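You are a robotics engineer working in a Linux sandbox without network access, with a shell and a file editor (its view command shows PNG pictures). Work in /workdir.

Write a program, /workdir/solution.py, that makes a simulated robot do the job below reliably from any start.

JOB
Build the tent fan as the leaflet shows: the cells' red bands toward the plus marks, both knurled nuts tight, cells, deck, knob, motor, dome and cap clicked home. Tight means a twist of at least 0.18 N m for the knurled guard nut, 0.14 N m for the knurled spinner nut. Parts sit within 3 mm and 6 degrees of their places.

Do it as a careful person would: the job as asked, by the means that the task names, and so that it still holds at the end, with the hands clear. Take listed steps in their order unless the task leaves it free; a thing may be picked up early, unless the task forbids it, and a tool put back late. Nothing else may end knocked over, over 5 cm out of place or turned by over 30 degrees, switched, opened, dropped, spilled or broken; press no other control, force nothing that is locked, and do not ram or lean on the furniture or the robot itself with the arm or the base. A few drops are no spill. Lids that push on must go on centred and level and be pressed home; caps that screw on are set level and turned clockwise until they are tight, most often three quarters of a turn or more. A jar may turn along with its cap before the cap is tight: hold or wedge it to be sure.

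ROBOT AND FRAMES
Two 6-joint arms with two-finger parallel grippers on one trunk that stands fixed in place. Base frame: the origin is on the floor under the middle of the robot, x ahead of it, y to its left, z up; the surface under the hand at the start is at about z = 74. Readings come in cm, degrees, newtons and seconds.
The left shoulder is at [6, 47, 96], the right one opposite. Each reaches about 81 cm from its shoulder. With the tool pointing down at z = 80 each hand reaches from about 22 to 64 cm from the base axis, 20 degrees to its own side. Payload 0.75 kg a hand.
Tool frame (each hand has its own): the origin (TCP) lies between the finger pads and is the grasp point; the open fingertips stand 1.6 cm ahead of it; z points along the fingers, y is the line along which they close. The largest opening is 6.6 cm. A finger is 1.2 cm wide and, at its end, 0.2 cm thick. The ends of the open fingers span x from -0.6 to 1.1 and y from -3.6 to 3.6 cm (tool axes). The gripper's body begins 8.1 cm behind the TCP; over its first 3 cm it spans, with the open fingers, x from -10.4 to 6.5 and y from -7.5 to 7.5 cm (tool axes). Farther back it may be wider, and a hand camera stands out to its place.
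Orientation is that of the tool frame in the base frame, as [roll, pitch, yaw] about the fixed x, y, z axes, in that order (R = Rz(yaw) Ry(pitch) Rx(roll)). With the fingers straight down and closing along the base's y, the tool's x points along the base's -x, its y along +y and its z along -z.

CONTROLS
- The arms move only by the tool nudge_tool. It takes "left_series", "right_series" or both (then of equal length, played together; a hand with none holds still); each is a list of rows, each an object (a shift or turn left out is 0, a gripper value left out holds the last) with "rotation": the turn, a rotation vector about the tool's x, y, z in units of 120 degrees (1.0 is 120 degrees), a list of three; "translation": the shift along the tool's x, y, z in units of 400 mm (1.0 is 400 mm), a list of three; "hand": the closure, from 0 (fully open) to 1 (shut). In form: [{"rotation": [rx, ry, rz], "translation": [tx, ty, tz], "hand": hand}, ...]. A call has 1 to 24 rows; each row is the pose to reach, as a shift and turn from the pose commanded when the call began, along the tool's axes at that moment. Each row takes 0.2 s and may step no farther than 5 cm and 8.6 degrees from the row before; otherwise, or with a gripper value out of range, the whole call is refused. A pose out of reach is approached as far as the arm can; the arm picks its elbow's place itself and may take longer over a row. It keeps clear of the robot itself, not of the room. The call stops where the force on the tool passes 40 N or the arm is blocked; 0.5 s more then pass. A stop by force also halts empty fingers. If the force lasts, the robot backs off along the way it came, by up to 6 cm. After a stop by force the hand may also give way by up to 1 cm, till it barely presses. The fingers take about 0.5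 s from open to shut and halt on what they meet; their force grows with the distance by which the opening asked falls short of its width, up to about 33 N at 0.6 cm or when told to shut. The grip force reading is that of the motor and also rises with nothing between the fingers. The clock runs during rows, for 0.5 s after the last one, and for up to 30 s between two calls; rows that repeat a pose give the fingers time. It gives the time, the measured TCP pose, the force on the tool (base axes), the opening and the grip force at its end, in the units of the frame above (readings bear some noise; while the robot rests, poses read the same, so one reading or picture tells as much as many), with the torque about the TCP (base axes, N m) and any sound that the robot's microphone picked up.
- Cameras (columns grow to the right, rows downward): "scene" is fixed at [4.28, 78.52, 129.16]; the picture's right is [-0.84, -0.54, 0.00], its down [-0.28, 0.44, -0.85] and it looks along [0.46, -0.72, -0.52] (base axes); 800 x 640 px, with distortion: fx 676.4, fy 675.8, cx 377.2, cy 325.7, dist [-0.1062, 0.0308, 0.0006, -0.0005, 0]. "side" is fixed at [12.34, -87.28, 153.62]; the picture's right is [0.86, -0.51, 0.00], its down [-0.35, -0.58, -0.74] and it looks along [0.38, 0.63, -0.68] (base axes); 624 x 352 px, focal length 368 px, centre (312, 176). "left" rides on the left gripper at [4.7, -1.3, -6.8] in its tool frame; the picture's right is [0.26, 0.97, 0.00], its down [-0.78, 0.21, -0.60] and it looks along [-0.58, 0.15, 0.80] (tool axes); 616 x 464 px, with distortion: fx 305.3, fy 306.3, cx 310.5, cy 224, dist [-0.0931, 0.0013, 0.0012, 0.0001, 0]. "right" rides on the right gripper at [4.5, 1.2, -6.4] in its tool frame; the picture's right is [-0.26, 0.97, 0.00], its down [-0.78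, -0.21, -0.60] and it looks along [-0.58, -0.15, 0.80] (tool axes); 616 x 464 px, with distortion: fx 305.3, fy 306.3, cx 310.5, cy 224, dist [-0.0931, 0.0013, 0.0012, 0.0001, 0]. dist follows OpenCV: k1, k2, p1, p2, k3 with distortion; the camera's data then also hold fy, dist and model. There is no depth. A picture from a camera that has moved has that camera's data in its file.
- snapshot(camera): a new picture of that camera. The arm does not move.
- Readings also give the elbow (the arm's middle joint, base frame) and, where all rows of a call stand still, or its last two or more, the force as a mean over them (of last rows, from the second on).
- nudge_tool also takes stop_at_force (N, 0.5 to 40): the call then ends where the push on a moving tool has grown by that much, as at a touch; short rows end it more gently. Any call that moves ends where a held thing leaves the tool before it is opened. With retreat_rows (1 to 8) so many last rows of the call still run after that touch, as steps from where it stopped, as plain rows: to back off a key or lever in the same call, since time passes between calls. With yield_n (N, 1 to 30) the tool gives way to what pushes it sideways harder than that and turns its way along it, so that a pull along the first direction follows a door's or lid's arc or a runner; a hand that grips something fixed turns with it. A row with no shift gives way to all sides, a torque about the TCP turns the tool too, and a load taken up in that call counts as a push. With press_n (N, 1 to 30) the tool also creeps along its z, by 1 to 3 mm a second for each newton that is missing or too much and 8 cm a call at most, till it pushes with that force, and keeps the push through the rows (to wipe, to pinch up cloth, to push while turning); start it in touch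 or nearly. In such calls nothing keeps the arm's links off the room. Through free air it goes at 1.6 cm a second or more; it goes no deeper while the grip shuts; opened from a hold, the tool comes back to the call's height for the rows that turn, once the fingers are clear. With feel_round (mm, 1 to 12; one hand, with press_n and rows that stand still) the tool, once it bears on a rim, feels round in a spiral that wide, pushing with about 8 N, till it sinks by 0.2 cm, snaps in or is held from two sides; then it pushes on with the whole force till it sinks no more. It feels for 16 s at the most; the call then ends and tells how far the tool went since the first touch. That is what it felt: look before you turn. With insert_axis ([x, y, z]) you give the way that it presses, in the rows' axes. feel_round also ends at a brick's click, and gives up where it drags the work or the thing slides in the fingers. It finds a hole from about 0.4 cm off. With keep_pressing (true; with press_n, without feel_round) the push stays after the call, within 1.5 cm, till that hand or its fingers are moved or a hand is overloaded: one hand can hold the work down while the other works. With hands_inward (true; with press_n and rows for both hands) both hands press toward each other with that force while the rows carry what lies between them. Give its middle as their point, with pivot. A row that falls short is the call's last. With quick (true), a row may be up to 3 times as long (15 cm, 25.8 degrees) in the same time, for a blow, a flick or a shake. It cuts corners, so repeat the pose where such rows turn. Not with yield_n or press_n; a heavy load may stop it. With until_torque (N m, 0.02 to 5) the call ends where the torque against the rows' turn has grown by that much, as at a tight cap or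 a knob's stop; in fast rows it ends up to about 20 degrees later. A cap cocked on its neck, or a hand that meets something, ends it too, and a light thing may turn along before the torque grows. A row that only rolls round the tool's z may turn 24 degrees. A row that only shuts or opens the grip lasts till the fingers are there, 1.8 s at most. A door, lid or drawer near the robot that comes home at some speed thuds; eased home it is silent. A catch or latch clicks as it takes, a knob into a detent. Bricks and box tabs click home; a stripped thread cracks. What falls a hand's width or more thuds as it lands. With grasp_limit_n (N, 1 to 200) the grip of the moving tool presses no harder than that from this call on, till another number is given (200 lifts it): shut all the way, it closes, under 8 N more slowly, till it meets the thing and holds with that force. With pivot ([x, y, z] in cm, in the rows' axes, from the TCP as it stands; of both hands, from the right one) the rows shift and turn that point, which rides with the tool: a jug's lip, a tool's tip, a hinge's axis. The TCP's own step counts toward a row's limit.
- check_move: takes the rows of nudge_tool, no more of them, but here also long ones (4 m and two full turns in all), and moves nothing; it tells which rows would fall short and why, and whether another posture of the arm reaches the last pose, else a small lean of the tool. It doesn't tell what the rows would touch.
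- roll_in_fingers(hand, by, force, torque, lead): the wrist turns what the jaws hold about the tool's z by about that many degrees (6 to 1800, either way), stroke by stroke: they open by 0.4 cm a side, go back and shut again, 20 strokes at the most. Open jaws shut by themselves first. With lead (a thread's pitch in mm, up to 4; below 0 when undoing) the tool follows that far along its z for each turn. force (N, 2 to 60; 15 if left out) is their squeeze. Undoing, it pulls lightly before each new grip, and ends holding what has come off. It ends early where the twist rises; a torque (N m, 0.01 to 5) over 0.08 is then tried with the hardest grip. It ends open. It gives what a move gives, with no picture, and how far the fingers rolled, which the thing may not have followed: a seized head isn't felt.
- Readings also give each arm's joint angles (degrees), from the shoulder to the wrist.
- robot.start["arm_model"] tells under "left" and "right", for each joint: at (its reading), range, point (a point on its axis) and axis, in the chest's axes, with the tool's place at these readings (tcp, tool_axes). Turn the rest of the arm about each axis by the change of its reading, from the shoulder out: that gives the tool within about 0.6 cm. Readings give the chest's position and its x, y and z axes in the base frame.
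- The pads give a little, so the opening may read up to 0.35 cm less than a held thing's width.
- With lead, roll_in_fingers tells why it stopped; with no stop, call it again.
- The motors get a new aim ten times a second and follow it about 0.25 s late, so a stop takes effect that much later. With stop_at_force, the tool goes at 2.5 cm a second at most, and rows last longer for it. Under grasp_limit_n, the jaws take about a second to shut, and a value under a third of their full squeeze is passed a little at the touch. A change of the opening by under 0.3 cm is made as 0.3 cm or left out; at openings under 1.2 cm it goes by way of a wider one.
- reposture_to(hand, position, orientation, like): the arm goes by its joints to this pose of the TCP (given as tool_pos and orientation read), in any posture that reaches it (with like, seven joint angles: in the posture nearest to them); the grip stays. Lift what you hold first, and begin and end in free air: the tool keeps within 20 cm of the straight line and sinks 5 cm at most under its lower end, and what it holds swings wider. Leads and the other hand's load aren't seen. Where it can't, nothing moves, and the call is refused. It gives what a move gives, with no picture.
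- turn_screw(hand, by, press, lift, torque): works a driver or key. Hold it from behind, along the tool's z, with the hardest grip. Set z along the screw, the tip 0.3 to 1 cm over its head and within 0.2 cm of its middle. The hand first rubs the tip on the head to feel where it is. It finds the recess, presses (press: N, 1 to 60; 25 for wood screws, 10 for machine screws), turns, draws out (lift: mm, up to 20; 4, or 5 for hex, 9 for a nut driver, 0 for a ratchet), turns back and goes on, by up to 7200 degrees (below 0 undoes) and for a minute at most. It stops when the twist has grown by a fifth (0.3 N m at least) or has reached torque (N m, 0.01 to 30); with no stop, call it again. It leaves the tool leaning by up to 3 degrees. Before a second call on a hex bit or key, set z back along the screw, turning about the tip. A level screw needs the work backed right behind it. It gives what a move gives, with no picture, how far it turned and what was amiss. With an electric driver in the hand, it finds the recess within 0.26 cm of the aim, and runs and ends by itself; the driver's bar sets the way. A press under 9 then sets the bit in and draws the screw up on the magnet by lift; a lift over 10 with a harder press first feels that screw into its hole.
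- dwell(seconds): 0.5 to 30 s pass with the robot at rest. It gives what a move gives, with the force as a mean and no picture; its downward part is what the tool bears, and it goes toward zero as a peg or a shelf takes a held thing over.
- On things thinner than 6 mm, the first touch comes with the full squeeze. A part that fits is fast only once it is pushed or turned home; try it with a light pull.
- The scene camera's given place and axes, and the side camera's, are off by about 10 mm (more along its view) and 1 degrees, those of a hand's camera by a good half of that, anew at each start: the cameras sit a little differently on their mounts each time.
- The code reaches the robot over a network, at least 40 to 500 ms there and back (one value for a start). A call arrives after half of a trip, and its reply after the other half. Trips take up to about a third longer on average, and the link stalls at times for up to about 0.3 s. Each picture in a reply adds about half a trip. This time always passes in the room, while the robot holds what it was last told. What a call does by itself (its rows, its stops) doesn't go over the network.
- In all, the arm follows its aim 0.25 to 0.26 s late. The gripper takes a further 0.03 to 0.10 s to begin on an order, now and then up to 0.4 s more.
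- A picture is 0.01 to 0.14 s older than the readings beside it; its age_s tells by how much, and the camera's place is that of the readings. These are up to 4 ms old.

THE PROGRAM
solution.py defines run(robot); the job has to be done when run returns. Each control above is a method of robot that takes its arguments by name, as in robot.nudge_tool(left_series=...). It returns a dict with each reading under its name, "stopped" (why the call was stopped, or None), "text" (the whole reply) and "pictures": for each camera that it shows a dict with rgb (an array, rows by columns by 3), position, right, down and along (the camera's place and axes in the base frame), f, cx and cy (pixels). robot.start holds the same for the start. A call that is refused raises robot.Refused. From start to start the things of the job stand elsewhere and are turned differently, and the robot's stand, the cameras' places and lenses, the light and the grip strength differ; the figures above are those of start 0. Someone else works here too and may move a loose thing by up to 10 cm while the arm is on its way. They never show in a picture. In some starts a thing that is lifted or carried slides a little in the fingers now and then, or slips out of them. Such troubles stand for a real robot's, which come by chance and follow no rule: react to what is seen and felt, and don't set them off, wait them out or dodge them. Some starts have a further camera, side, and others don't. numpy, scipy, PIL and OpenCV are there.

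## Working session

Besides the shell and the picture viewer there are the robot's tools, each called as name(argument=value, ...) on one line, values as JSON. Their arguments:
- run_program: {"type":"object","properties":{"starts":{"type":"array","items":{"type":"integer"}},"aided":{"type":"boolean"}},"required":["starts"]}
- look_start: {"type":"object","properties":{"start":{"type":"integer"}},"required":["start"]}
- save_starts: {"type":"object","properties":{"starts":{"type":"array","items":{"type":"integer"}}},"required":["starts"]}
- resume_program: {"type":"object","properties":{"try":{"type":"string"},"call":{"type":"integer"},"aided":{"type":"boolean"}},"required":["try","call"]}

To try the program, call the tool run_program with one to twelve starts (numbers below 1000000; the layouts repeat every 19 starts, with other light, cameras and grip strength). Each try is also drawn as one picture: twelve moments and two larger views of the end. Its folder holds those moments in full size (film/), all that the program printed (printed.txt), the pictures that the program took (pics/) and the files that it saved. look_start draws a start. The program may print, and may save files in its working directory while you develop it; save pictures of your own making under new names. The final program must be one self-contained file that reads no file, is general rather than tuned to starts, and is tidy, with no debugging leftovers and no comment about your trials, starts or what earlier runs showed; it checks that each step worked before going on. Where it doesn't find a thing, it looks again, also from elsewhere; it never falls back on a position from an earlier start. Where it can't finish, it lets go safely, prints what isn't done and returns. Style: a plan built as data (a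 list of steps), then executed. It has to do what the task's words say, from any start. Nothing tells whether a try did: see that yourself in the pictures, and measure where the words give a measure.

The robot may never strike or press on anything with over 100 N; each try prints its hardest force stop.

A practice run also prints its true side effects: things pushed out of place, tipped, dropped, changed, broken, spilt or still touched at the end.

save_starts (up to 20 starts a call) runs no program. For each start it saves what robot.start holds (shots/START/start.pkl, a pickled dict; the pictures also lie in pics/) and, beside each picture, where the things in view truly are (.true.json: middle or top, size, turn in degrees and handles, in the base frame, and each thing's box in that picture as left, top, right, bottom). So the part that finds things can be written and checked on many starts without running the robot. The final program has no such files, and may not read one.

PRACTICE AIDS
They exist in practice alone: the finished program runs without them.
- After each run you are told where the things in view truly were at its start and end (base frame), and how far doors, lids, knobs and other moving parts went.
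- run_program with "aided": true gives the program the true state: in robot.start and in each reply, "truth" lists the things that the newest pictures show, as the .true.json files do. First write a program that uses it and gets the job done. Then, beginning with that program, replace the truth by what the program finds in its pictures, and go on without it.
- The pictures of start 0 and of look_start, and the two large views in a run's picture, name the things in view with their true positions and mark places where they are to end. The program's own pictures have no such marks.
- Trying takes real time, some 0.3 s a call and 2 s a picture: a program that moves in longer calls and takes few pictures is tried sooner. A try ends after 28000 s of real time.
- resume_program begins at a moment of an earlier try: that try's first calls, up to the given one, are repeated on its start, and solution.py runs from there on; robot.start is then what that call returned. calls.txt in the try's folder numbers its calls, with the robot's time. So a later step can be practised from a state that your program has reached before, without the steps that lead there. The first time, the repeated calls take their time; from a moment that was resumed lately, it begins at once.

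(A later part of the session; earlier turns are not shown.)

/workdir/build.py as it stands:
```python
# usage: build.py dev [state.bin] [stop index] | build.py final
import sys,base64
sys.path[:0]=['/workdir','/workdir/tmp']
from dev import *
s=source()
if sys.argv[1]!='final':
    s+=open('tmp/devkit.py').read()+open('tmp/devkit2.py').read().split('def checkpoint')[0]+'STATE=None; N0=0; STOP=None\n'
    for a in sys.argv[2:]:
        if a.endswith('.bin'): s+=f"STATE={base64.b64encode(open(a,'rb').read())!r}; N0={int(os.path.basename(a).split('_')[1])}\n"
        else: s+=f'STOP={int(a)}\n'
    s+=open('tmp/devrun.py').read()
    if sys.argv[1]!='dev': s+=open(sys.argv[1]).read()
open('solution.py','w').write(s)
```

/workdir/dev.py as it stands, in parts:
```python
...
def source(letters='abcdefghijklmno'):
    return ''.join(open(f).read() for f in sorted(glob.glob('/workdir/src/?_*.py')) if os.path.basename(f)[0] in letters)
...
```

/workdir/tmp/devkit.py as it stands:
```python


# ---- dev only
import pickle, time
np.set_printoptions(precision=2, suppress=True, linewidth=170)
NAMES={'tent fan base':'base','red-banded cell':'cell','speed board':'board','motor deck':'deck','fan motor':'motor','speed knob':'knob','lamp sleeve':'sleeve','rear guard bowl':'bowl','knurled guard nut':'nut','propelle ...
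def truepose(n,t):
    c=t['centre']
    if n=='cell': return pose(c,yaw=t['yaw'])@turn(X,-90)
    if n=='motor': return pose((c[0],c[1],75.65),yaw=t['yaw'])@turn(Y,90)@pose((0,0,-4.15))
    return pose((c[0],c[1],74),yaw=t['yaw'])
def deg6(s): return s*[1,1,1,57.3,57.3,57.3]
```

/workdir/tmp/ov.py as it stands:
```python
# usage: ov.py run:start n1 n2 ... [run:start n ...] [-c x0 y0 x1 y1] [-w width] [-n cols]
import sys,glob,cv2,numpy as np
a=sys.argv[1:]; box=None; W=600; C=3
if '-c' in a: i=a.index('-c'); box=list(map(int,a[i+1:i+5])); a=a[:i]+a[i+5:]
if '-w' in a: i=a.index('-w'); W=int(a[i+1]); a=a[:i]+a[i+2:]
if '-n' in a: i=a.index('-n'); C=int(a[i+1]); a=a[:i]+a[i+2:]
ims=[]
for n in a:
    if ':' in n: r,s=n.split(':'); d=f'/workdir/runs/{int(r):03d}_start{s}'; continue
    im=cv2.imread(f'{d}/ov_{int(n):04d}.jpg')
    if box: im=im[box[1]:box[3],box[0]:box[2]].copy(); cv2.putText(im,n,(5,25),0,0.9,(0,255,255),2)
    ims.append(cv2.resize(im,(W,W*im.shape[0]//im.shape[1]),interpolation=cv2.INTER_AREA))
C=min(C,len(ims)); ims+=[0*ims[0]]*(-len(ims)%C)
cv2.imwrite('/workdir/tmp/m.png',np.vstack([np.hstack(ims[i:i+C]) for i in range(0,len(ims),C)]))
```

run_program(starts=[0,3,6,9,12,14], aided=true)

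```text
start 0: the program ran to its end; ended at 0 s after 0 calls; force stops 0; side effects: none; picture: runs/040_start0/film.png
truly, at the start (base frame, cm): tent fan base middle [48.9, -5.3, 75.5], turned 173.0 degrees; speed board middle [31.8, -26.1, 75.6], turned 35.0 degrees; lamp sleeve middle [32.1, 27.3, 75.4], turned -17.0 degrees; rear guard bowl middle [67.5, 27.8, 75.9], turned -94.0 degrees; propeller middle [58.6, -38.3, 75.2], turned 93.0 degrees; red-banded cell middle [40.0, 46.0, 74.9], turned -164.0 degrees; red-banded cell middle [33.2, 14.8, 74.9], turned 26.0 degrees; red-banded cell middle [40.2, 8.1, 74.9], turned -46.0 degrees; red-banded cell middle [31.8, 4.8, 74.9], turned -137.0 degrees; motor deck middle [51.5, 10.5, 74.9], turned -90.0 degrees; speed knob middle [59.9, -15.3, 74.7], turned -37.0 degrees; fan motor middle [44.1, 29.3, 75.6], turned 135.0 degrees; knurled guard nut middle [51.1, -23.2, 74.6], turned 59.0 degrees; knurled spinner nut middle [45.9, -35.5, 74.8], turned 30.0 degrees; domed guard middle [48.1, -58.6, 76.1], turned 72.0 degrees; hub cap middle [42.9, -27.6, 74.7], turned 50.0 degrees
truly, at the end (base frame, cm): tent fan base middle [48.9, -5.3, 75.5], turned 173.0 degrees; speed board middle [31.8, -26.1, 75.6], turned 35.0 degrees; lamp sleeve middle [32.1, 27.3, 75.4], turned -17.0 degrees; rear guard bowl middle [67.5, 27.8, 75.9], turned -94.0 degrees; propeller middle [58.6, -38.3, 75.2], turned 93.0 degrees; red-banded cell middle [40.0, 46.0, 74.9], turned -164.0 degrees; red-banded cell middle [33.2, 14.8, 74.9], turned 26.0 degrees; red-banded cell middle [40.2, 8.1, 74.9], turned -46.0 degrees; red-banded cell middle [31.8, 4.8, 74.9], turned -137.0 degrees; motor deck middle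 [51.5, 10.5, 74.9], turned -90.0 degrees; speed knob middle [59.9, -15.3, 74.7], turned -37.0 degrees; fan motor middle [44.1, 29.3, 75.6], turned 135.0 degrees; knurled guard nut middle [51.1, -23.2, 74.6], turned 59.0 degrees; knurled spinner nut middle [45.9, -35.5, 74.8], turned 30.0 degrees; domed guard middle [48.1, -58.6, 76.1], turned 72.0 degrees; hub cap middle [42.9, -27.6, 74.7], turned 50.0 degrees
BUG 
    travel(hand, hand.joints_for(home), self.points())
    ~~~~~~^^^^^^^^^^^^^^^^^^^^^^^^^^^^^^^^^^^^^^^^^^^^
  File "solution.py", line 1214, in travel
    hand.follow(best[1], 3.0 if load else 4.5)
                                ^^^^
NameError: name 'load' is not defined. Did you mean: 'loads'?

start 3: the program ran to its end; ended at 0 s after 0 calls; force stops 0; side effects: none; picture: runs/040_start3/film.png
truly, at the start (base frame, cm): tent fan base middle [53.6, 2.8, 75.5], turned 50.0 degrees; speed board middle [37.1, 15.2, 75.6], turned 115.0 degrees; lamp sleeve middle [42.9, 40.5, 75.4], turned -114.0 degrees; rear guard bowl middle [57.1, 44.2, 75.9], turned 93.0 degrees; propeller middle [52.3, -16.3, 75.2], turned -1.0 degrees; red-banded cell middle [37.4, 25.0, 74.9], turned 36.0 degrees; red-banded cell middle [32.2, 45.4, 74.9], turned -30.0 degrees; red-banded cell middle [38.9, 0.0, 74.9], turned -92.0 degrees; red-banded cell middle [30.9, 33.6, 74.9], turned 163.0 degrees; motor deck middle [52.1, 22.0, 74.9], turned -107.0 degrees; speed knob middle [29.1, -23.3, 74.7], turned 96.0 degrees; fan motor middle [38.6, 56.5, 75.6], turned -135.0 degrees; knurled guard nut middle [37.1, -10.4, 74.6], turned 103.0 degrees; knurled spinner nut middle [38.7, -42.6, 74.8], turned 155.0 degrees; domed guard middle [53.4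, -41.5, 76.1], turned -127.0 degrees; hub cap middle [35.9, -34.0, 74.7], turned -9.0 degrees
truly, at the end (base frame, cm): tent fan base middle [53.6, 2.8, 75.5], turned 50.0 degrees; speed board middle [37.1, 15.2, 75.6], turned 115.0 degrees; lamp sleeve middle [42.9, 40.5, 75.4], turned -114.0 degrees; rear guard bowl middle [57.1, 44.2, 75.9], turned 93.0 degrees; propeller middle [52.3, -16.3, 75.2], turned -1.0 degrees; red-banded cell middle [37.4, 25.0, 74.9], turned 36.0 degrees; red-banded cell middle [32.2, 45.4, 74.9], turned -30.0 degrees; red-banded cell middle [38.9, 0.0, 74.9], turned -92.0 degrees; red-banded cell middle [30.9, 33.6, 74.9], turned 163.0 degrees; motor deck middle [52.1, 22.0, 74.9], turned -107.0 degrees; speed knob middle [29.1, -23.3, 74.7], turned 96.0 degrees; fan motor middle [38.6, 56.5, 75.6], turned -135.0 degrees; knurled guard nut middle [37.1, -10.4, 74.6], turned 103.0 degrees; knurled spinner nut middle [38.7, -42.6, 74.8], turned 155.0 degrees; domed guard middle [53.4, -41.5, 76.1], turned -127.0 degrees; hub cap middle [35.9, -34.0, 74.7], turned -9.0 degrees
BUG 
    travel(hand, hand.joints_for(home), self.points())
    ~~~~~~^^^^^^^^^^^^^^^^^^^^^^^^^^^^^^^^^^^^^^^^^^^^
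  File "solution.py", line 1214, in travel
    hand.follow(best[1], 3.0 if load else 4.5)
                                ^^^^
NameError: name 'load' is not defined. Did you mean: 'loads'?

start 6: the program ran to its end; ended at 0 s after 0 calls; force stops 0; side effects: none; picture: runs/040_start6/film.png
truly, at the start (base frame, cm): tent fan base middle [50.8, -4.3, 75.5], turned -176.0 degrees; speed board middle [35.4, -20.1, 75.6], turned -80.0 degrees; lamp sleeve middle [35.4, 47.8, 75.4], turned 108.0 degrees; rear guard bowl middle [55.7, 40.3, 75.9], turned -147.0 degrees; propeller middle [50.4, -19.5, 75.2], turned 179.0 degrees; red-banded cell middle [40.4, 5.4, 74.9], turned 176.0 degrees; red-banded cell middle [36.8, 35.3, 74.9], turned -18.0 degrees; red-banded cell middle [39.1, -3.7, 74.9], turned -30.0 degrees; red-banded cell middle [35.0, 11.5, 74.9], turned -153.0 degrees; motor deck middle [52.1, 16.7, 74.9], turned 150.0 degrees; speed knob middle [37.0, -36.5, 74.7], turned -23.0 degrees; fan motor middle [36.6, 24.7, 75.6], turned 142.0 degrees; knurled guard nut middle [26.6, -45.4, 74.6], turned -90.0 degrees; knurled spinner nut middle [48.9, -29.8, 74.8], turned -158.0 degrees; domed guard middle [60.8, -48.9, 76.1], turned 50.0 degrees; hub cap middle [36.7, -45.2, 74.7], turned 107.0 degrees
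truly, at the end (base frame, cm): tent fan base middle [50.8, -4.3, 75.5], turned -176.0 degrees; speed board middle [35.4, -20.1, 75.6], turned -80.0 degrees; lamp sleeve middle [35.4, 47.8, 75.4], turned 108.0 degrees; rear guard bowl middle [55.7, 40.3, 75.9], turned -147.0 degrees; propeller middle [50.4, -19.5, 75.2], turned 179.0 degrees; red-banded cell middle [40.4, 5.4, 74.9], turned 176.0 degrees; red-banded cell middle [36.8, 35.3, 74.9], turned -18.0 degrees; red-banded cell middle [39.1, -3.7, 74.9], turned -30.0 degrees; red-banded cell middle [35.0, 11.5, 74.9], turned -153.0 degrees; motor deck middle [52.1, 16.7, 74.9], turned 150.0 degrees; speed knob middle [37.0, -36.5, 74.7], turned -23.0 degrees; fan motor middle [36.6, 24.7, 75.6], turned 142.0 degrees; knurled guard nut middle [26.6, -45.4, 74.6], turned -90.0 degrees; knurled spinner nut middle [48.9, -29.8, 74.8], turned -158.0 degrees; domed guard middle [60.8, -48.9, 76.1], turned 50.0 degrees; hub cap middle [36.7, -45.2, 74.7], turned 107.0 degrees
BUG 
    travel(hand, hand.joints_for(home), self.points())
    ~~~~~~^^^^^^^^^^^^^^^^^^^^^^^^^^^^^^^^^^^^^^^^^^^^
  File "solution.py", line 1214, in travel
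    hand.follow(best[1], 3.0 if load else 4.5)
                                ^^^^
NameError: name 'load' is not defined. Did you mean: 'loads'?

start 9: the program ran to its end; ended at 0 s after 0 calls; force stops 0; side effects: none; picture: runs/040_start9/film.png
truly, at the start (base frame, cm): tent fan base middle [53.9, -0.3, 75.5], turned -167.0 degrees; speed board middle [37.0, 30.9, 75.6], turned 124.0 degrees; lamp sleeve middle [32.5, 40.8, 75.4], turned -96.0 degrees; rear guard bowl middle [52.5, 40.1, 75.9], turned -162.0 degrees; propeller middle [55.0, -17.5, 75.2], turned 97.0 degrees; red-banded cell middle [31.6, -4.9, 74.9], turned 159.0 degrees; red-banded cell middle [38.2, 13.8, 74.9], turned -87.0 degrees; red-banded cell middle [36.1, 5.8, 74.9], turned 78.0 degrees; red-banded cell middle [39.9, -14.6, 74.9], turned 6.0 degrees; motor deck middle [53.2, 16.9, 74.9], turned -93.0 degrees; speed knob middle [31.8, -31.0, 74.7], turned -155.0 degrees; fan motor middle [67.9, 13.5, 75.6], turned 28.0 degrees; knurled guard nut middle [39.4, -26.2, 74.6], turned 50.0 degrees; knurled spinner nut middle [52.8, -31.5, 74.8], turned -74.0 degrees; domed guard middle [59.3, -49.3, 76.1], turned 122.0 degrees; hub cap middle [43.2, -48.9, 74.7], turned -4.0 degrees
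truly, at the end (base frame, cm): tent fan base middle [53.9, -0.3, 75.5], turned -167.0 degrees; speed board middle [37.0, 30.9, 75.6], turned 124.0 degrees; lamp sleeve middle [32.5, 40.8, 75.4], turned -96.0 degrees; rear guard bowl middle [52.5, 40.1, 75.9], turned -162.0 degrees; propeller middle [55.0, -17.5, 75.2], turned 97.0 degrees; red-banded cell middle [31.6, -4.9, 74.9], turned 159.0 degrees; red-banded cell middle [38.2, 13.8, 74.9], turned -87.0 degrees; red-banded cell middle [36.1, 5.8, 74.9], turned 78.0 degrees; red-banded cell middle [39.9, -14.6, 74.9], turned 6.0 degrees; motor deck middle [53.2, 16.9, 74.9], turned -93.0 degrees; speed knob middle [31.8, -31.0, 74.7], turned -155.0 degrees; fan motor middle [67.9, 13.5, 75.6], turned 28.0 degrees; knurled guard nut middle [39.4, -26.2, 74.6], turned 50.0 degrees; knurled spinner nut middle [52.8, -31.5, 74.8], turned -74.0 degrees; domed guard middle [59.3, -49.3, 76.1], turned 122.0 degrees; hub cap middle [43.2, -48.9, 74.7], turned -4.0 degrees
BUG 
    travel(hand, hand.joints_for(home), self.points())
    ~~~~~~^^^^^^^^^^^^^^^^^^^^^^^^^^^^^^^^^^^^^^^^^^^^
  File "solution.py", line 1214, in travel
    hand.follow(best[1], 3.0 if load else 4.5)
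                                ^^^^
NameError: name 'load' is not defined. Did you mean: 'loads'?

start 12: the program ran to its end; ended at 0 s after 0 calls; force stops 0; side effects: none; picture: runs/040_start12/film.png
truly, at the start (base frame, cm): tent fan base middle [41.9, -2.1, 75.5], turned -8.0 degrees; speed board middle [27.6, 18.7, 75.6], turned 25.0 degrees; lamp sleeve middle [31.7, 44.8, 75.4], turned -116.0 degrees; rear guard bowl middle [63.4, 43.5, 75.9], turned 95.0 degrees; propeller middle [44.6, -26.0, 75.2], turned 155.0 degrees; red-banded cell middle [27.5, 32.3, 74.9], turned -159.0 degrees; red-banded cell middle [30.6, 9.3, 74.9], turned -69.0 degrees; red-banded cell middle [41.1, 24.6, 74.9], turned -31.0 degrees; red-banded cell middle [38.9, 10.3, 74.9], turned 61.0 degrees; motor deck middle [55.8, 14.0, 74.9], turned 1.0 degrees; speed knob middle [52.3, 2.4, 74.7], turned 171.0 degrees; fan motor middle [53.6, 27.2, 75.6], turned -31.0 degrees; knurled guard nut middle [56.5, -6.5, 74.6], turned 51.0 degrees; knurled spinner nut middle [32.5, -28.1, 74.8], turned -92.0 degrees; domed guard middle [45.6, -47.0, 76.1], turned 147.0 degrees; hub cap middle [60.3, -18.8, 74.7], turned -172.0 degrees
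truly, at the end (base frame, cm): tent fan base middle [41.9, -2.1, 75.5], turned -8.0 degrees; speed board middle [27.6, 18.7, 75.6], turned 25.0 degrees; lamp sleeve middle [31.7, 44.8, 75.4], turned -116.0 degrees; rear guard bowl middle [63.4, 43.5, 75.9], turned 95.0 degrees; propeller middle [44.6, -26.0, 75.2], turned 155.0 degrees; red-banded cell middle [27.5, 32.3, 74.9], turned -159.0 degrees; red-banded cell middle [30.6, 9.3, 74.9], turned -69.0 degrees; red-banded cell middle [41.1, 24.6, 74.9], turned -31.0 degrees; red-banded cell middle [38.9, 10.3, 74.9], turned 61.0 degrees; motor deck middle [55.8, 14.0, 74.9], turned 1.0 degrees; speed knob middle [52.3, 2.4, 74.7], turned 171.0 degrees; fan motor middle [53.6, 27.2, 75.6], turned -31.0 degrees; knurled guard nut middle [56.5, -6.5, 74.6], turned 51.0 degrees; knurled spinner nut middle [32.5, -28.1, 74.8], turned -92.0 degrees; domed guard middle [45.6, -47.0, 76.1], turned 147.0 degrees; hub cap middle [60.3, -18.8, 74.7], turned -172.0 degrees
BUG 
    travel(hand, hand.joints_for(home), self.points())
    ~~~~~~^^^^^^^^^^^^^^^^^^^^^^^^^^^^^^^^^^^^^^^^^^^^
  File "solution.py", line 1214, in travel
    hand.follow(best[1], 3.0 if load else 4.5)
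                                ^^^^
NameError: name 'load' is not defined. Did you mean: 'loads'?

start 14: the program ran to its end; ended at 0 s after 0 calls; force stops 0; side effects: none; picture: runs/040_start14/film.png
truly, at the start (base frame, cm): tent fan base middle [48.2, 6.4, 75.5], turned -62.0 degrees; speed board middle [36.0, -15.5, 75.6], turned -141.0 degrees; lamp sleeve middle [41.6, 38.3, 75.4], turned 11.0 degrees; rear guard bowl middle [60.7, 46.8, 75.9], turned 102.0 degrees; propeller middle [49.0, -11.5, 75.2], turned -9.0 degrees; red-banded cell middle [31.0, 45.1, 74.9], turned -20.0 degrees; red-banded cell middle [34.5, 34.4, 74.9], turned -177.0 degrees; red-banded cell middle [29.5, -4.6, 74.9], turned -175.0 degrees; red-banded cell middle [28.6, 15.7, 74.9], turned 153.0 degrees; motor deck middle [47.5, 25.1, 74.9], turned -7.0 degrees; speed knob middle [35.7, -6.5, 74.7], turned 42.0 degrees; fan motor middle [40.5, 49.6, 75.6], turned -101.0 degrees; knurled guard nut middle [30.1, 7.8, 74.6], turned -32.0 degrees; knurled spinner nut middle [27.1, -11.6, 74.8], turned -43.0 degrees; domed guard middle [45.8, -39.3, 76.1], turned -107.0 degrees; hub cap middle [32.0, -26.9, 74.7], turned 80.0 degrees
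truly, at the end (base frame, cm): tent fan base middle [48.2, 6.4, 75.5], turned -62.0 degrees; speed board middle [36.0, -15.5, 75.6], turned -141.0 degrees; lamp sleeve middle [41.6, 38.3, 75.4], turned 11.0 degrees; rear guard bowl middle [60.7, 46.8, 75.9], turned 102.0 degrees; propeller middle [49.0, -11.5, 75.2], turned -9.0 degrees; red-banded cell middle [31.0, 45.1, 74.9], turned -20.0 degrees; red-banded cell middle [34.5, 34.4, 74.9], turned -177.0 degrees; red-banded cell middle [29.5, -4.6, 74.9], turned -175.0 degrees; red-banded cell middle [28.6, 15.7, 74.9], turned 153.0 degrees; motor deck middle [47.5, 25.1, 74.9], turned -7.0 degrees; speed knob middle [35.7, -6.5, 74.7], turned 42.0 degrees; fan motor middle [40.5, 49.6, 75.6], turned -101.0 degrees; knurled guard nut middle [30.1, 7.8, 74.6], turned -32.0 degrees; knurled spinner nut middle [27.1, -11.6, 74.8], turned -43.0 degrees; domed guard middle [45.8, -39.3, 76.1], turned -107.0 degrees; hub cap middle [32.0, -26.9, 74.7], turned 80.0 degrees
BUG 
    travel(hand, hand.joints_for(home), self.points())
    ~~~~~~^^^^^^^^^^^^^^^^^^^^^^^^^^^^^^^^^^^^^^^^^^^^
  File "solution.py", line 1214, in travel
    hand.follow(best[1], 3.0 if load else 4.5)
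                                ^^^^
NameError: name 'load' is not defined. Did you mean: 'loads'?
```

```bash
cd /workdir && sed -i 's/3.0 if load else 4.5/3.0 if hand.load else 4.5/' src/j_room.py && cat >> build.py <<'E'
# static checks: undefined globals, unknown attributes, unused names
import dis,builtins,types,ast,re
g={}; code=compile(s,'solution.py','exec'); exec(code,g)
def walk(c):
    yield c
    for k in c.co_consts:
        if isinstance(k,types.CodeType): yield from walk(k)
for c in walk(code):
    for i in dis.get_instructions(c):
        if i.opname=='LOAD_GLOBAL' and i.argval not in g and not hasattr(builtins,i.argval): print('UNDEFINED',i.argval,'in',c.co_name)
src=source(); tree=ast.parse(src)
stored={n.attr for n in ast.walk(tree) if isinstance(n,ast.Attribute) and isinstance(n.ctx,ast.Store)}|{n.name for n in ast.walk(tree) if isinstance(n,ast.FunctionDef)}
fields={f for v in g.values() if isinstance(v,type) for f in dir(v)}
for n in ast.walk(tree):
    if isinstance(n,ast.Attribute) and isinstance(n.ctx,ast.Load) and n.attr not in stored|fields and not any(hasattr(m,n.attr) for m in (g['np'],g['np'].ndarray,g['np'].linalg,g['cv2'],g['math'],list,dict,str,set,slice,g['np'].ufunc,g['np'].random,g['np'].random.Generator)) and n.attr not in('Refused','start'): print('ATTRIBUTE?',n.attr,n.lineno)
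names=[n.name for n in ast.walk(tree) if isinstance(n,(ast.FunctionDef,ast.ClassDef))]+[t.id for n in tree.body if isinstance(n,ast.Assign) for t in ast.walk(n) if isinstance(t,ast.Name) and isinstance(t.ctx,ast.Store)]
for n in names:
    if len(re.findall(rf'\b{n}\b',src))<2 and not n.startswith('__'): print('UNUSED',n)
for k,l in enumerate(src.split('\n')):
    if len(l)>124: print('LONG',k+1,len(l))
E
./py build.py dev; ./py tmp/plan.py 0 12
```

```text
UNUSED misplaced
LONG 1080 125
LONG 1105 129
LONG 1170 125
LONG 1557 128
LONG 1559 128
0 3s left [50. 56.] 9 moves: baseL68/15>(50,56)/15 boardR33/0>(32,2)/0 knobR63/15>(36,6)/15 motorL42/42>(40,34)/47^ nutR51/0>(32,2)/0 propellerR53/0>(36,2)/0 spinnerR42/0>(32,2)/0 domeR44/0>(36,2)/0 capR42/0>(32,2)/0
12 3s left [48. 56.] 10 moves: baseL61/0>(48,56)/0 deckL60/15>(46,14)/15 knobL64/25>(44,12)/25 motorL52/0>(57,17)/0 motorL55/37>(48,30)/47^ nutR65/25>(36,6)/25 propellerR44/0>(32,2)/0 spinnerR33/0>(28,0)/0 domeR40/0>(34,2)/0 capR61/15>(36,6)/15
```

run_program(starts=[0,3,6,9,12,14], aided=true)

```text
start 0: the program ran to its end; ended at 409 s after 336 calls; force stops 5, the hardest at 51 N; side effects: none; picture: runs/041_start0/film.png
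truly, at the start (base frame, cm): tent fan base middle [48.9, -5.3, 75.5], turned 173.0 degrees; speed board middle [31.8, -26.1, 75.6], turned 35.0 degrees; lamp sleeve middle [32.1, 27.3, 75.4], turned -17.0 degrees; rear guard bowl middle [67.5, 27.8, 75.9], turned -94.0 degrees; propeller middle [58.6, -38.3, 75.2], turned 93.0 degrees; red-banded cell middle [40.0, 46.0, 74.9], turned -164.0 degrees; red-banded cell middle [33.2, 14.8, 74.9], turned 26.0 degrees; red-banded cell middle [40.2, 8.1, 74.9], turned -46.0 degrees; red-banded cell middle [31.8, 4.8, 74.9], turned -137.0 degrees; motor deck middle [51.5, 10.5, 74.9], turned -90.0 degrees; speed knob middle [59.9, -15.3, 74.7], turned -37.0 degrees; fan motor middle [44.1, 29.3, 75.6], turned 135.0 degrees; knurled guard nut middle [51.1, -23.2, 74.6], turned 59.0 degrees; knurled spinner nut middle [45.9, -35.5, 74.8], turned 30.0 degrees; domed guard middle [48.1, -58.6, 76.1], turned 72.0 degrees; hub cap middle [42.9, -27.6, 74.7], turned 50.0 degrees
truly, at the end (base frame, cm): tent fan base middle [52.4, 46.4, 75.5], turned 163.0 degrees; speed board middle [31.8, -26.1, 75.6], turned 35.0 degrees; lamp sleeve middle [32.1, 27.3, 75.4], turned -17.0 degrees; rear guard bowl middle [67.5, 27.8, 75.9], turned -94.0 degrees; propeller middle [58.6, -38.3, 75.2], turned 93.0 degrees; red-banded cell middle [55.9, 43.3, 75.6], turned 164.0 degrees; red-banded cell middle [47.9, 45.8, 75.5], turned 163.0 degrees; red-banded cell middle [53.2, 44.1, 75.5], turned 162.0 degrees; red-banded cell middle [50.5, 45.0, 75.5], turned 163.0 degrees; motor deck middle [51.5, 10.5, 74.9], turned -90.0 degrees; speed knob middle [59.9, -15.3, 74.7], turned -37.0 degrees; fan motor middle [44.1, 29.3, 75.6],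 turned 135.0 degrees; knurled guard nut middle [51.1, -23.2, 74.6], turned 59.0 degrees; knurled spinner nut middle [45.9, -35.5, 74.8], turned 30.0 degrees; domed guard middle [48.1, -58.6, 76.1], turned 72.0 degrees; hub cap middle [42.9, -27.6, 74.7], turned 50.0 degrees
fit the speed board: the right arm was stopped: stopped in row 1 (right hand): the force on the tool passed its limit at 41 N (the readings are from after the stop); the commanded pose is now the measured one
fit the speed board: the right arm was stopped: stopped in row 2 (right hand): the force on the tool passed its limit at 51 N (the readings are from after the stop); the commanded pose is now the measured one
fit the speed board: the right arm was stopped: stopped in row 1 (right hand): the force on the tool passed its limit at 40 N (the readings are from after the stop); the commanded pose is now the measured one
fit the speed board: the right arm was stopped: stopped in row 2 (right hand): the force on the tool passed its limit at 42 N (the readings are from after the stop); the commanded pose is now the measured one
fit the speed board: the right arm was stopped: stopped in row 1 (right hand): the force on the tool passed its limit at 41 N (the readings are from after the stop); the commanded pose is now the measured one
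Not done: fit the speed board; fit the deck; fit the knob; fit the motor; fit the sleeve; fit the guard bowl; fit the guard nut; tighten the guard nut; fit the propeller; fit the spinner nut; tighten the spinner nut; fit the dome; fit the cap; press everything home

start 3: the program ran to its end; ended at 766 s after 624 calls; force stops 0; side effects: tf nut is still touched; picture: runs/041_start3/film.png
truly, at the start (base frame, cm): tent fan base middle [53.6, 2.8, 75.5], turned 50.0 degrees; speed board middle [37.1, 15.2, 75.6], turned 115.0 degrees; lamp sleeve middle [42.9, 40.5, 75.4], turned -114.0 degrees; rear guard bowl middle [57.1, 44.2, 75.9], turned 93.0 degrees; propeller middle [52.3, -16.3, 75.2], turned -1.0 degrees; red-banded cell middle [37.4, 25.0, 74.9], turned 36.0 degrees; red-banded cell middle [32.2, 45.4, 74.9], turned -30.0 degrees; red-banded cell middle [38.9, 0.0, 74.9], turned -92.0 degrees; red-banded cell middle [30.9, 33.6, 74.9], turned 163.0 degrees; motor deck middle [52.1, 22.0, 74.9], turned -107.0 degrees; speed knob middle [29.1, -23.3, 74.7], turned 96.0 degrees; fan motor middle [38.6, 56.5, 75.6], turned -135.0 degrees; knurled guard nut middle [37.1, -10.4, 74.6], turned 103.0 degrees; knurled spinner nut middle [38.7, -42.6, 74.8], turned 155.0 degrees; domed guard middle [53.4, -41.5, 76.1], turned -127.0 degrees; hub cap middle [35.9, -34.0, 74.7], turned -9.0 degrees
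truly, at the end (base frame, cm): tent fan base middle [45.0, 55.3, 75.5], turned 126.0 degrees; speed board middle [47.8, 58.8, 76.8], turned 127.0 degrees; lamp sleeve middle [44.9, 55.4, 78.8], turned -95.0 degrees; rear guard bowl middle [46.3, 53.5, 82.6], turned 92.0 degrees; propeller middle [52.3, -16.3, 75.2], turned -1.0 degrees; red-banded cell middle [44.3, 53.1, 75.5], turned 126.0 degrees; red-banded cell middle [45.9, 50.8, 75.6], turned 126.0 degrees; red-banded cell middle [42.6, 55.3, 75.5], turned 126.0 degrees; red-banded cell middle [41.0, 57.6, 75.5], turned 126.0 degrees; motor deck middle [45.0, 55.3, 77.5], turned 126.0 degrees; speed knob middle [46.0, 61.2, 78.2], turned 142.0 degrees; fan motor middle [46.1, 53.9, 81.3], turned 36.0 degrees; knurled guard nut middle [50.3, 42.9, 91.6], turned 107.0 degrees; knurled spinner nut middle [38.7, -42.6, 74.8], turned 155.0 degrees; domed guard middle [53.4, -41.5, 76.1], turned -127.0 degrees; hub cap middle [35.9, -34.0, 74.7], turned -9.0 degrees
tighten the guard nut: nudge_tool was refused: row 1 steps farther than a row can; nothing moved
recover: nudge_tool was refused: row 1 steps farther than a row can; nothing moved
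recover: nudge_tool was refused: row 1 steps farther than a row can; nothing moved
recover: nudge_tool was refused: row 1 steps farther than a row can; nothing moved
Not done: tighten the guard nut; fit the propeller; fit the spinner nut; tighten the spinner nut; fit the dome; fit the cap; press everything home

start 6: the program ran to its end; ended at 1901 s after 1348 calls; force stops 0; side effects: none; picture: runs/041_start6/film.png
truly, at the start (base frame, cm): tent fan base middle [50.8, -4.3, 75.5], turned -176.0 degrees; speed board middle [35.4, -20.1, 75.6], turned -80.0 degrees; lamp sleeve middle [35.4, 47.8, 75.4], turned 108.0 degrees; rear guard bowl middle [55.7, 40.3, 75.9], turned -147.0 degrees; propeller middle [50.4, -19.5, 75.2], turned 179.0 degrees; red-banded cell middle [40.4, 5.4, 74.9], turned 176.0 degrees; red-banded cell middle [36.8, 35.3, 74.9], turned -18.0 degrees; red-banded cell middle [39.1, -3.7, 74.9], turned -30.0 degrees; red-banded cell middle [35.0, 11.5, 74.9], turned -153.0 degrees; motor deck middle [52.1, 16.7, 74.9], turned 150.0 degrees; speed knob middle [37.0, -36.5, 74.7], turned -23.0 degrees; fan motor middle [36.6, 24.7, 75.6], turned 142.0 degrees; knurled guard nut middle [26.6, -45.4, 74.6], turned -90.0 degrees; knurled spinner nut middle [48.9, -29.8, 74.8], turned -158.0 degrees; domed guard middle [60.8, -48.9, 76.1], turned 50.0 degrees; hub cap middle [36.7, -45.2, 74.7], turned 107.0 degrees
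truly, at the end (base frame, cm): tent fan base middle [43.7, -57.6, 75.5], turned -13.0 degrees; speed board middle [44.0, -62.1, 76.8], turned -13.0 degrees; lamp sleeve middle [43.8, -57.6, 78.8], turned -122.0 degrees; rear guard bowl middle [43.6, -57.6, 82.3], turned -143.0 degrees; propeller middle [43.6, -57.7, 83.5], turned 146.0 degrees; red-banded cell middle [45.5, -56.0, 75.5], turned -13.0 degrees; red-banded cell middle [40.0, -54.8, 75.6], turned -13.0 degrees; red-banded cell middle [42.7, -55.4, 75.5], turned -13.0 degrees; motor deck middle [43.7, -57.6, 77.5], turned -13.0 degrees; speed knob middle [46.9, -62.8, 78.2], turned 175.0 degrees; fan motor middle [43.7, -57.6, 81.5], turned -13.0 degrees; knurled guard nut middle [43.7, -57.6, 81.3], turned 168.0 degrees; knurled spinner nut middle [43.7, -57.6, 85.5], turned 176.0 degrees; domed guard middle [43.6, -57.6, 85.8], turned 25.0 degrees; hub cap middle [43.6, -57.6, 88.0], turned -16.0 degrees
fit cell 4: the cell does not sit in its place
fit the motor: the motor does not go in
fit the motor: the motor does not go in
tighten the guard nut: the base is not where it was
press everything home: a catch does not stay shut
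The fan is built.

start 9: the program ran to its end; ended at 1004 s after 691 calls; force stops 0; side effects: tf motor on the floor; picture: runs/041_start9/film.png
truly, at the start (base frame, cm): tent fan base middle [53.9, -0.3, 75.5], turned -167.0 degrees; speed board middle [37.0, 30.9, 75.6], turned 124.0 degrees; lamp sleeve middle [32.5, 40.8, 75.4], turned -96.0 degrees; rear guard bowl middle [52.5, 40.1, 75.9], turned -162.0 degrees; propeller middle [55.0, -17.5, 75.2], turned 97.0 degrees; red-banded cell middle [31.6, -4.9, 74.9], turned 159.0 degrees; red-banded cell middle [38.2, 13.8, 74.9], turned -87.0 degrees; red-banded cell middle [36.1, 5.8, 74.9], turned 78.0 degrees; red-banded cell middle [39.9, -14.6, 74.9], turned 6.0 degrees; motor deck middle [53.2, 16.9, 74.9], turned -93.0 degrees; speed knob middle [31.8, -31.0, 74.7], turned -155.0 degrees; fan motor middle [67.9, 13.5, 75.6], turned 28.0 degrees; knurled guard nut middle [39.4, -26.2, 74.6], turned 50.0 degrees; knurled spinner nut middle [52.8, -31.5, 74.8], turned -74.0 degrees; domed guard middle [59.3, -49.3, 76.1], turned 122.0 degrees; hub cap middle [43.2, -48.9, 74.7], turned -4.0 degrees
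truly, at the end (base frame, cm): tent fan base middle [42.0, -57.3, 75.5], turned -122.0 degrees; speed board middle [37.8, -56.0, 76.8], turned -120.0 degrees; lamp sleeve middle [32.5, 40.8, 75.4], turned -96.0 degrees; rear guard bowl middle [52.5, 40.1, 75.9], turned -162.0 degrees; propeller middle [55.0, -17.5, 75.2], turned 97.0 degrees; red-banded cell middle [41.4, -61.9, 75.5], turned -122.0 degrees; red-banded cell middle [42.8, -59.5, 75.5], turned -122.0 degrees; red-banded cell middle [44.3, -57.1, 75.5], turned -123.0 degrees; red-banded cell middle [45.8, -54.7, 75.5], turned -122.0 degrees; motor deck middle [42.0, -57.3, 77.5], turned -122.0 degrees; speed knob middle [36.2, -58.6, 78.2], turned 137.0 degrees; fan motor middle [24.7, 16.1, 1.7], turned 39.0 degrees; knurled guard nut middle [39.4, -26.2, 74.6], turned 50.0 degrees; knurled spinner nut middle [52.8, -31.5, 74.8], turned -74.0 degrees; domed guard middle [59.3, -49.3, 76.1], turned 122.0 degrees; hub cap middle [44.2, -35.6, 74.7], turned 13.0 degrees
fit the motor: the left arm was stopped: stopped in row 19 (left hand): the held thing left the tool; the commanded pose is now the measured one
fit the motor: found no motor
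fit the motor: found no motor
fit the motor: found no motor
fit the motor: found no motor
Not done: fit the motor; fit the sleeve; fit the guard bowl; fit the guard nut; tighten the guard nut; fit the propeller; fit the spinner nut; tighten the spinner nut; fit the dome; fit the cap; press everything home

start 12: the program ran to its end; ended at 875 s after 696 calls; force stops 0; side effects: tf nut is still touched; picture: runs/041_start12/film.png
truly, at the start (base frame, cm): tent fan base middle [41.9, -2.1, 75.5], turned -8.0 degrees; speed board middle [27.6, 18.7, 75.6], turned 25.0 degrees; lamp sleeve middle [31.7, 44.8, 75.4], turned -116.0 degrees; rear guard bowl middle [63.4, 43.5, 75.9], turned 95.0 degrees; propeller middle [44.6, -26.0, 75.2], turned 155.0 degrees; red-banded cell middle [27.5, 32.3, 74.9], turned -159.0 degrees; red-banded cell middle [30.6, 9.3, 74.9], turned -69.0 degrees; red-banded cell middle [41.1, 24.6, 74.9], turned -31.0 degrees; red-banded cell middle [38.9, 10.3, 74.9], turned 61.0 degrees; motor deck middle [55.8, 14.0, 74.9], turned 1.0 degrees; speed knob middle [52.3, 2.4, 74.7], turned 171.0 degrees; fan motor middle [53.6, 27.2, 75.6], turned -31.0 degrees; knurled guard nut middle [56.5, -6.5, 74.6], turned 51.0 degrees; knurled spinner nut middle [32.5, -28.1, 74.8], turned -92.0 degrees; domed guard middle [45.6, -47.0, 76.1], turned 147.0 degrees; hub cap middle [60.3, -18.8, 74.7], turned -172.0 degrees
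truly, at the end (base frame, cm): tent fan base middle [48.5, 55.6, 75.5], turned 88.0 degrees; speed board middle [52.8, 56.6, 76.8], turned 88.0 degrees; lamp sleeve middle [49.1, 53.5, 79.5], turned -91.0 degrees; rear guard bowl middle [54.1, 38.9, 90.7], turned -55.0 degrees; propeller middle [44.6, -26.0, 75.2], turned 155.0 degrees; red-banded cell middle [46.4, 51.5, 75.5], turned 88.0 degrees; red-banded cell middle [46.6, 57.1, 75.5], turned 87.0 degrees; red-banded cell middle [46.7, 59.9, 75.5], turned 88.0 degrees; red-banded cell middle [46.5, 54.3, 75.5], turned 87.0 degrees; motor deck middle [48.5, 55.6, 77.5], turned 88.0 degrees; speed knob middle [52.9, 59.6, 78.2], turned -150.0 degrees; fan motor middle [54.2, 39.0, 90.0], turned 177.0 degrees; knurled guard nut middle [54.2, 38.9, 90.3], turned 28.0 degrees; knurled spinner nut middle [32.5, -28.1, 74.8], turned -92.0 degrees; domed guard middle [45.6, -47.0, 76.1], turned 147.0 degrees; hub cap middle [60.3, -18.8, 74.7], turned -172.0 degrees
fit the sleeve: the sleeve is not where it was
tighten the guard nut: the left arm cannot reach
tighten the guard nut: the left arm cannot reach
tighten the guard nut: nudge_tool was refused: row 1 steps farther than a row can; nothing moved
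recover: nudge_tool was refused: row 1 steps farther than a row can; nothing moved
recover: nudge_tool was refused: row 1 steps farther than a row can; nothing moved
recover: nudge_tool was refused: row 1 steps farther than a row can; nothing moved
Not done: tighten the guard nut; fit the propeller; fit the spinner nut; tighten the spinner nut; fit the dome; fit the cap; press everything home

start 14: the program ran to its end; ended at 892 s after 655 calls; force stops 0; side effects: tf nut is still touched; picture: runs/041_start14/film.png
truly, at the start (base frame, cm): tent fan base middle [48.2, 6.4, 75.5], turned -62.0 degrees; speed board middle [36.0, -15.5, 75.6], turned -141.0 degrees; lamp sleeve middle [41.6, 38.3, 75.4], turned 11.0 degrees; rear guard bowl middle [60.7, 46.8, 75.9], turned 102.0 degrees; propeller middle [49.0, -11.5, 75.2], turned -9.0 degrees; red-banded cell middle [31.0, 45.1, 74.9], turned -20.0 degrees; red-banded cell middle [34.5, 34.4, 74.9], turned -177.0 degrees; red-banded cell middle [29.5, -4.6, 74.9], turned -175.0 degrees; red-banded cell middle [28.6, 15.7, 74.9], turned 153.0 degrees; motor deck middle [47.5, 25.1, 74.9], turned -7.0 degrees; speed knob middle [35.7, -6.5, 74.7], turned 42.0 degrees; fan motor middle [40.5, 49.6, 75.6], turned -101.0 degrees; knurled guard nut middle [30.1, 7.8, 74.6], turned -32.0 degrees; knurled spinner nut middle [27.1, -11.6, 74.8], turned -43.0 degrees; domed guard middle [45.8, -39.3, 76.1], turned -107.0 degrees; hub cap middle [32.0, -26.9, 74.7], turned 80.0 degrees
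truly, at the end (base frame, cm): tent fan base middle [46.8, 56.4, 75.5], turned 25.0 degrees; speed board middle [49.8, 53.0, 76.8], turned 25.0 degrees; lamp sleeve middle [46.9, 56.5, 78.8], turned 50.0 degrees; rear guard bowl middle [46.8, 56.5, 82.4], turned -73.0 degrees; propeller middle [49.0, -11.5, 75.2], turned -9.0 degrees; red-banded cell middle [42.2, 56.4, 75.5], turned 25.0 degrees; red-banded cell middle [49.8, 59.9, 75.5], turned 25.0 degrees; red-banded cell middle [47.3, 58.7, 75.5], turned 25.0 degrees; red-banded cell middle [44.7, 57.5, 75.5], turned 25.0 degrees; motor deck middle [46.8, 56.4, 77.5], turned 25.0 degrees; speed knob middle [52.5, 54.2, 78.2], turned -165.0 degrees; fan motor middle [46.8, 56.4, 81.7], turned -66.0 degrees; knurled guard nut middle [54.7, 44.7, 90.8], turned -44.0 degrees; knurled spinner nut middle [27.1, -11.6, 74.8], turned -43.0 degrees; domed guard middle [45.8, -39.3, 76.1], turned -107.0 degrees; hub cap middle [32.0, -26.9, 74.7], turned 80.0 degrees
fit the deck: the deck is not where it was
tighten the guard nut: nudge_tool was refused: row 1 steps farther than a row can; nothing moved
recover: nudge_tool was refused: row 1 steps farther than a row can; nothing moved
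recover: nudge_tool was refused: row 1 steps farther than a row can; nothing moved
recover: nudge_tool was refused: row 1 steps farther than a row can; nothing moved
Not done: tighten the guard nut; fit the propeller; fit the spinner nut; tighten the spinner nut; fit the dome; fit the cap; press everything home
```

```bash
cd /workdir && echo START0; grep -A16 "===== 7" runs/041_start0/log.txt | cut -c1-170; tail -8 runs/041_start0/calls.txt; echo START14; grep -A28 "===== 14" runs/041_start14/log.txt | cut -c1-190
```

```text
START0
 240 ===== 7 fit the speed board 296 s
 240 locate board
 243    see r fin:0.77/254 boar:0.89/100 
 243 pick board right at [ 31.46 -26.36  75.59] tilt 0 q [ 38.  23. 128.   2.  28.   3.]
 246    see r fin:0.72/252 spin:0.53/19 
 248    see r fin:0.77/248 
 250    see r fin:0.75/249 
 252      ## nudge_tool stopped in row 1 (right hand): the force on the tool passed its limit at 41 N (the readings are from after the stop); the commande
 252 TROUBLE fit the speed board the right arm was stopped: stopped in row 1 (right hand): the force on the tool passed its limit at 41 N (the readings are from after the
 252 recover 
 255 locate base
 259    see l fin:0.82/300 base:0.85/401 cell:0.78/75 cell:0.78/66 cell:0.78/69 cell:0.78/61 
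 259 locate board
 263    see r fin:0.77/259 boar:0.88/104 
 263 pick board right at [ 31.67 -26.3   75.59] tilt 0 q [ 38.  23. 127.   2.  28.   3.]
 266    see r fin:0.76/246 spin:0.51/17 
 268    see r fin:0.77/245 
329 398.5 s nudge_tool
330 399.4 s nudge_tool
331 400.4 s nudge_tool
332 401.6 s nudge_tool
333 404.1 s nudge_tool
334 406.2 s nudge_tool
335 406.3 s snapshot
336 409.3 s nudge_tool
START14
 614 ===== 14 tighten the guard nut 787 s
 618    see l fin:0.78/282 deck:0.76/155 base:0.00/0 bowl:0.89/364 moto:0.83/76 boar:0.00/0 cell:0.00/0 cell:0.00/0 cell:0.00/0 cell:0.00/0 slee:0.92/16 nut:0.78/112 knob:0.77/32 
 620    see l fin:0.82/278 deck:0.93/157 base:0.00/0 bowl:0.88/336 moto:0.74/98 boar:0.00/0 cell:0.00/0 cell:0.00/0 cell:0.00/0 cell:0.00/0 slee:0.91/27 nut:0.71/121 knob:0.85/34 
 623   come_over [-0.06  0.02 -0.07] q6 -152
 624   shut 12 w 4.14
 626   roll 300 q6 -174 T 0.08 F 3.1 w 4.14 
 628   roll -300 q6 125 T -0.06 F -0.7 w 5.23 
 629    see l fin:0.72/261 deck:0.77/148 base:0.00/0 bowl:0.84/286 moto:0.73/113 boar:0.00/0 cell:0.00/0 cell:0.00/0 cell:0.00/0 cell:0.00/0 slee:0.84/35 nut:0.70/139 knob:0.00/0 cell!1.4
 636    see l fin:0.74/274 deck:0.62/153 base:0.00/0 bowl:0.90/372 moto:0.83/77 boar:0.00/0 cell:0.00/0 cell:0.00/0 cell:0.00/0 cell:0.00/0 slee:0.90/24 nut:0.79/112 knob:0.85/35 
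 638    see l fin:0.79/274 deck:0.93/150 base:0.00/0 bowl:0.89/319 moto:0.74/98 boar:0.00/0 cell:0.00/0 cell:0.00/0 cell:0.00/0 cell:0.00/0 slee:0.90/26 nut:0.72/125 knob:0.86/47 
 641   come_over [-0.06 -0.01 -0.02] q6 -151
 642   shut 12 w 4.14
 644   roll 300 q6 -175 T 0.08 F 0.5 w 4.14 
 646   roll -300 q6 124 T -0.06 F -1.3 w 5.23 
 647    see l fin:0.74/274 deck:0.81/160 base:0.00/0 bowl:0.83/283 moto:0.64/107 boar:0.00/0 cell:0.00/0 cell:0.00/0 cell:0.00/0 cell:0.00/0 slee:0.87/30 nut:0.75/142 
 648   shut 12 w 4.14
 649 TROUBLE tighten the guard nut nudge_tool was refused: row 1 steps farther than a row can; nothing moved
 649 recover 
 650 TROUBLE recover nudge_tool was refused: row 1 steps farther than a row can; nothing moved
 650 recover 
 651 TROUBLE recover nudge_tool was refused: row 1 steps farther than a row can; nothing moved
 651 recover 
 652 TROUBLE recover nudge_tool was refused: row 1 steps farther than a row can; nothing moved
 655      ## nudge_tool heard: pop
 655 real 894 s
```

```bash
cd /workdir && echo START9; grep -A42 "===== 10" runs/041_start9/log.txt | cut -c1-150 | grep -v push
```

```text
START9
 433 ===== 10 fit the motor 547 s
 433 locate motor
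 437    see l fin:0.70/280 moto:0.78/102 
 437 pick motor left at [68.08 13.15 75.67] tilt 40 q [  28.   62.   55.   17.   26. -132.]
 441    see l fin:0.60/343 
 443    see l fin:0.61/345 
 445    see l fin:0.57/343 
 448   shut 200 w 3.19
 450    see l fin:0.77/303 moto*:0.70/305 
 450 put motor at [34.92 10.05 75.63] w 3.19
 453      ## nudge_tool heard: thud
 453      ## nudge_tool stopped in row 19 (left hand): the held thing left the tool; the commanded pose is now the measured one
 453 TROUBLE fit the motor the left arm was stopped: stopped in row 19 (left hand): the held thing left the tool; the commanded pose is now the measur
 453 recover 
 454      ## nudge_tool heard: thud
 457 locate base
 461    see r fin:0.87/246 deck:0.93/241 base:0.00/0 boar:0.00/0 cell:0.00/0 cell:0.00/0 cell:0.00/0 cell:0.00/0 knob:0.91/17 
 461 locate motor
 465    see l fin:0.70/279 moto:0.00/119 motor!75.2
 467    see l fin:0.71/278 moto:0.00/63 motor!75.2
 469    see l fin:0.65/279 moto:0.00/94 motor!75.2
 472    see l fin:0.63/279 moto:0.00/97 motor!75.2
 474    see l fin:0.65/280 
 476    see l fin:0.68/279 
 478    see l fin:0.71/265 
 480    see l fin:0.62/274 
 483    see r fin:0.92/254 deck:0.00/0 base:0.00/0 boar:0.00/0 cell:0.00/0 cell:0.00/0 cell!2.4
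 485    see r fin:0.84/252 deck:0.00/0 cell:0.00/0 cell!2.4
 487    see r fin:0.88/251 deck:0.88/9 base:0.91/7 boar:0.00/0 cell:0.00/0 cell:0.00/0 cell:0.00/0 cell:0.00/0 knob:0.00/0 
 489    see r fin:0.88/237 deck:0.88/224 base:0.00/0 boar:0.00/0 cell:0.00/0 cell:0.00/0 cell:0.00/0 cell:0.00/0 knob:0.84/16 
 492    see l fin:0.65/276 
 494    see l fin:0.70/274 
 496    see l fin:0.70/277 
 498    see l fin:0.70/276 
 500    see l fin:0.67/278 
 502    see l fin:0.60/279 
 505    see r fin:0.89/237 deck:0.93/193 base:0.00/0 boar:0.00/0 cell:0.00/0 cell:0.00/0 cell:0.00/0 cell:0.00/0 knob:0.87/16 
 507    see r fin:0.91/250 deck:0.89/23 base:0.90/20 boar:0.00/0 cell:0.00/0 cell:0.00/0 cell:0.00/0 cell:0.00/0 knob:0.89/14 
 509    see r fin:0.84/242 deck:0.00/0 base:0.00/0 boar:0.00/0 cell:0.00/0 cell:0.00/0 cell:0.00/0 cell:0.00/0 knob:0.00/0 
 511    see r fin:0.79/243 
 513    see r fin:0.90/252 
 515    see r fin:0.79/255 
 515 TROUBLE fit the motor found no motor
```

```bash
cd /workdir && ./py tmp/ov.py 41:0 248 250 41:9 445 450 -w 600 -n 2; sed -n '/^ 240 /,/^ 300 /p' runs/041_start0/log.txt | grep -v " see " | cut -c1-140 | head -30; grep -c . runs/041_start0/printed.txt; grep -n "choose_site\|put base" runs/041_start0/log.txt
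```

```text
 240   settle cell [0.01 0.   0.03] tilt 0.5
 240 ===== 7 fit the speed board 296 s
 240 locate board
 243 pick board right at [ 31.46 -26.36  75.59] tilt 0 q [ 38.  23. 128.   2.  28.   3.]
 252      ## nudge_tool stopped in row 1 (right hand): the force on the tool passed its limit at 41 N (the readings are from after the stop)
 252 TROUBLE fit the speed board the right arm was stopped: stopped in row 1 (right hand): the force on the tool passed its limit at 41 N (t
 252 recover 
 255 locate base
 259 locate board
 263 pick board right at [ 31.67 -26.3   75.59] tilt 0 q [ 38.  23. 127.   2.  28.   3.]
 272      ## nudge_tool stopped in row 2 (right hand): the force on the tool passed its limit at 51 N (the readings are from after the stop)
 272 TROUBLE fit the speed board the right arm was stopped: stopped in row 2 (right hand): the force on the tool passed its limit at 51 N (t
 272 recover 
 275 locate base
 278 locate board
 282 pick board right at [ 31.66 -26.29  75.59] tilt 0 q [ 38.  23. 127.   2.  28.   4.]
 291      ## nudge_tool stopped in row 1 (right hand): the force on the tool passed its limit at 40 N (the readings are from after the stop)
 291 TROUBLE fit the speed board the right arm was stopped: stopped in row 1 (right hand): the force on the tool passed its limit at 40 N (t
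 291 recover 
 294 locate base
 297 locate board
 301 pick board right at [ 31.65 -26.28  75.59] tilt 0 q [ 38.  23. 127.   2.  28.   4.]
 310      ## nudge_tool stopped in row 2 (right hand): the force on the tool passed its limit at 42 N (the readings are from after the stop)
 310 TROUBLE fit the speed board the right arm was stopped: stopped in row 2 (right hand): the force on the tool passed its limit at 42 N (t
 310 recover 
 313 locate base
 316 locate board
 320 pick board right at [ 31.65 -26.28  75.59] tilt 0 q [ 38.  24. 127.   2.  28.   3.]
 329      ## nudge_tool stopped in row 1 (right hand): the force on the tool passed its limit at 41 N (the readings are from after the stop)
 329 TROUBLE fit the speed board the right arm was stopped: stopped in row 1 (right hand): the force on the tool passed its limit at 41 N (t
6
22:  39 put base at [52. 46. 74.] w 0.26
```

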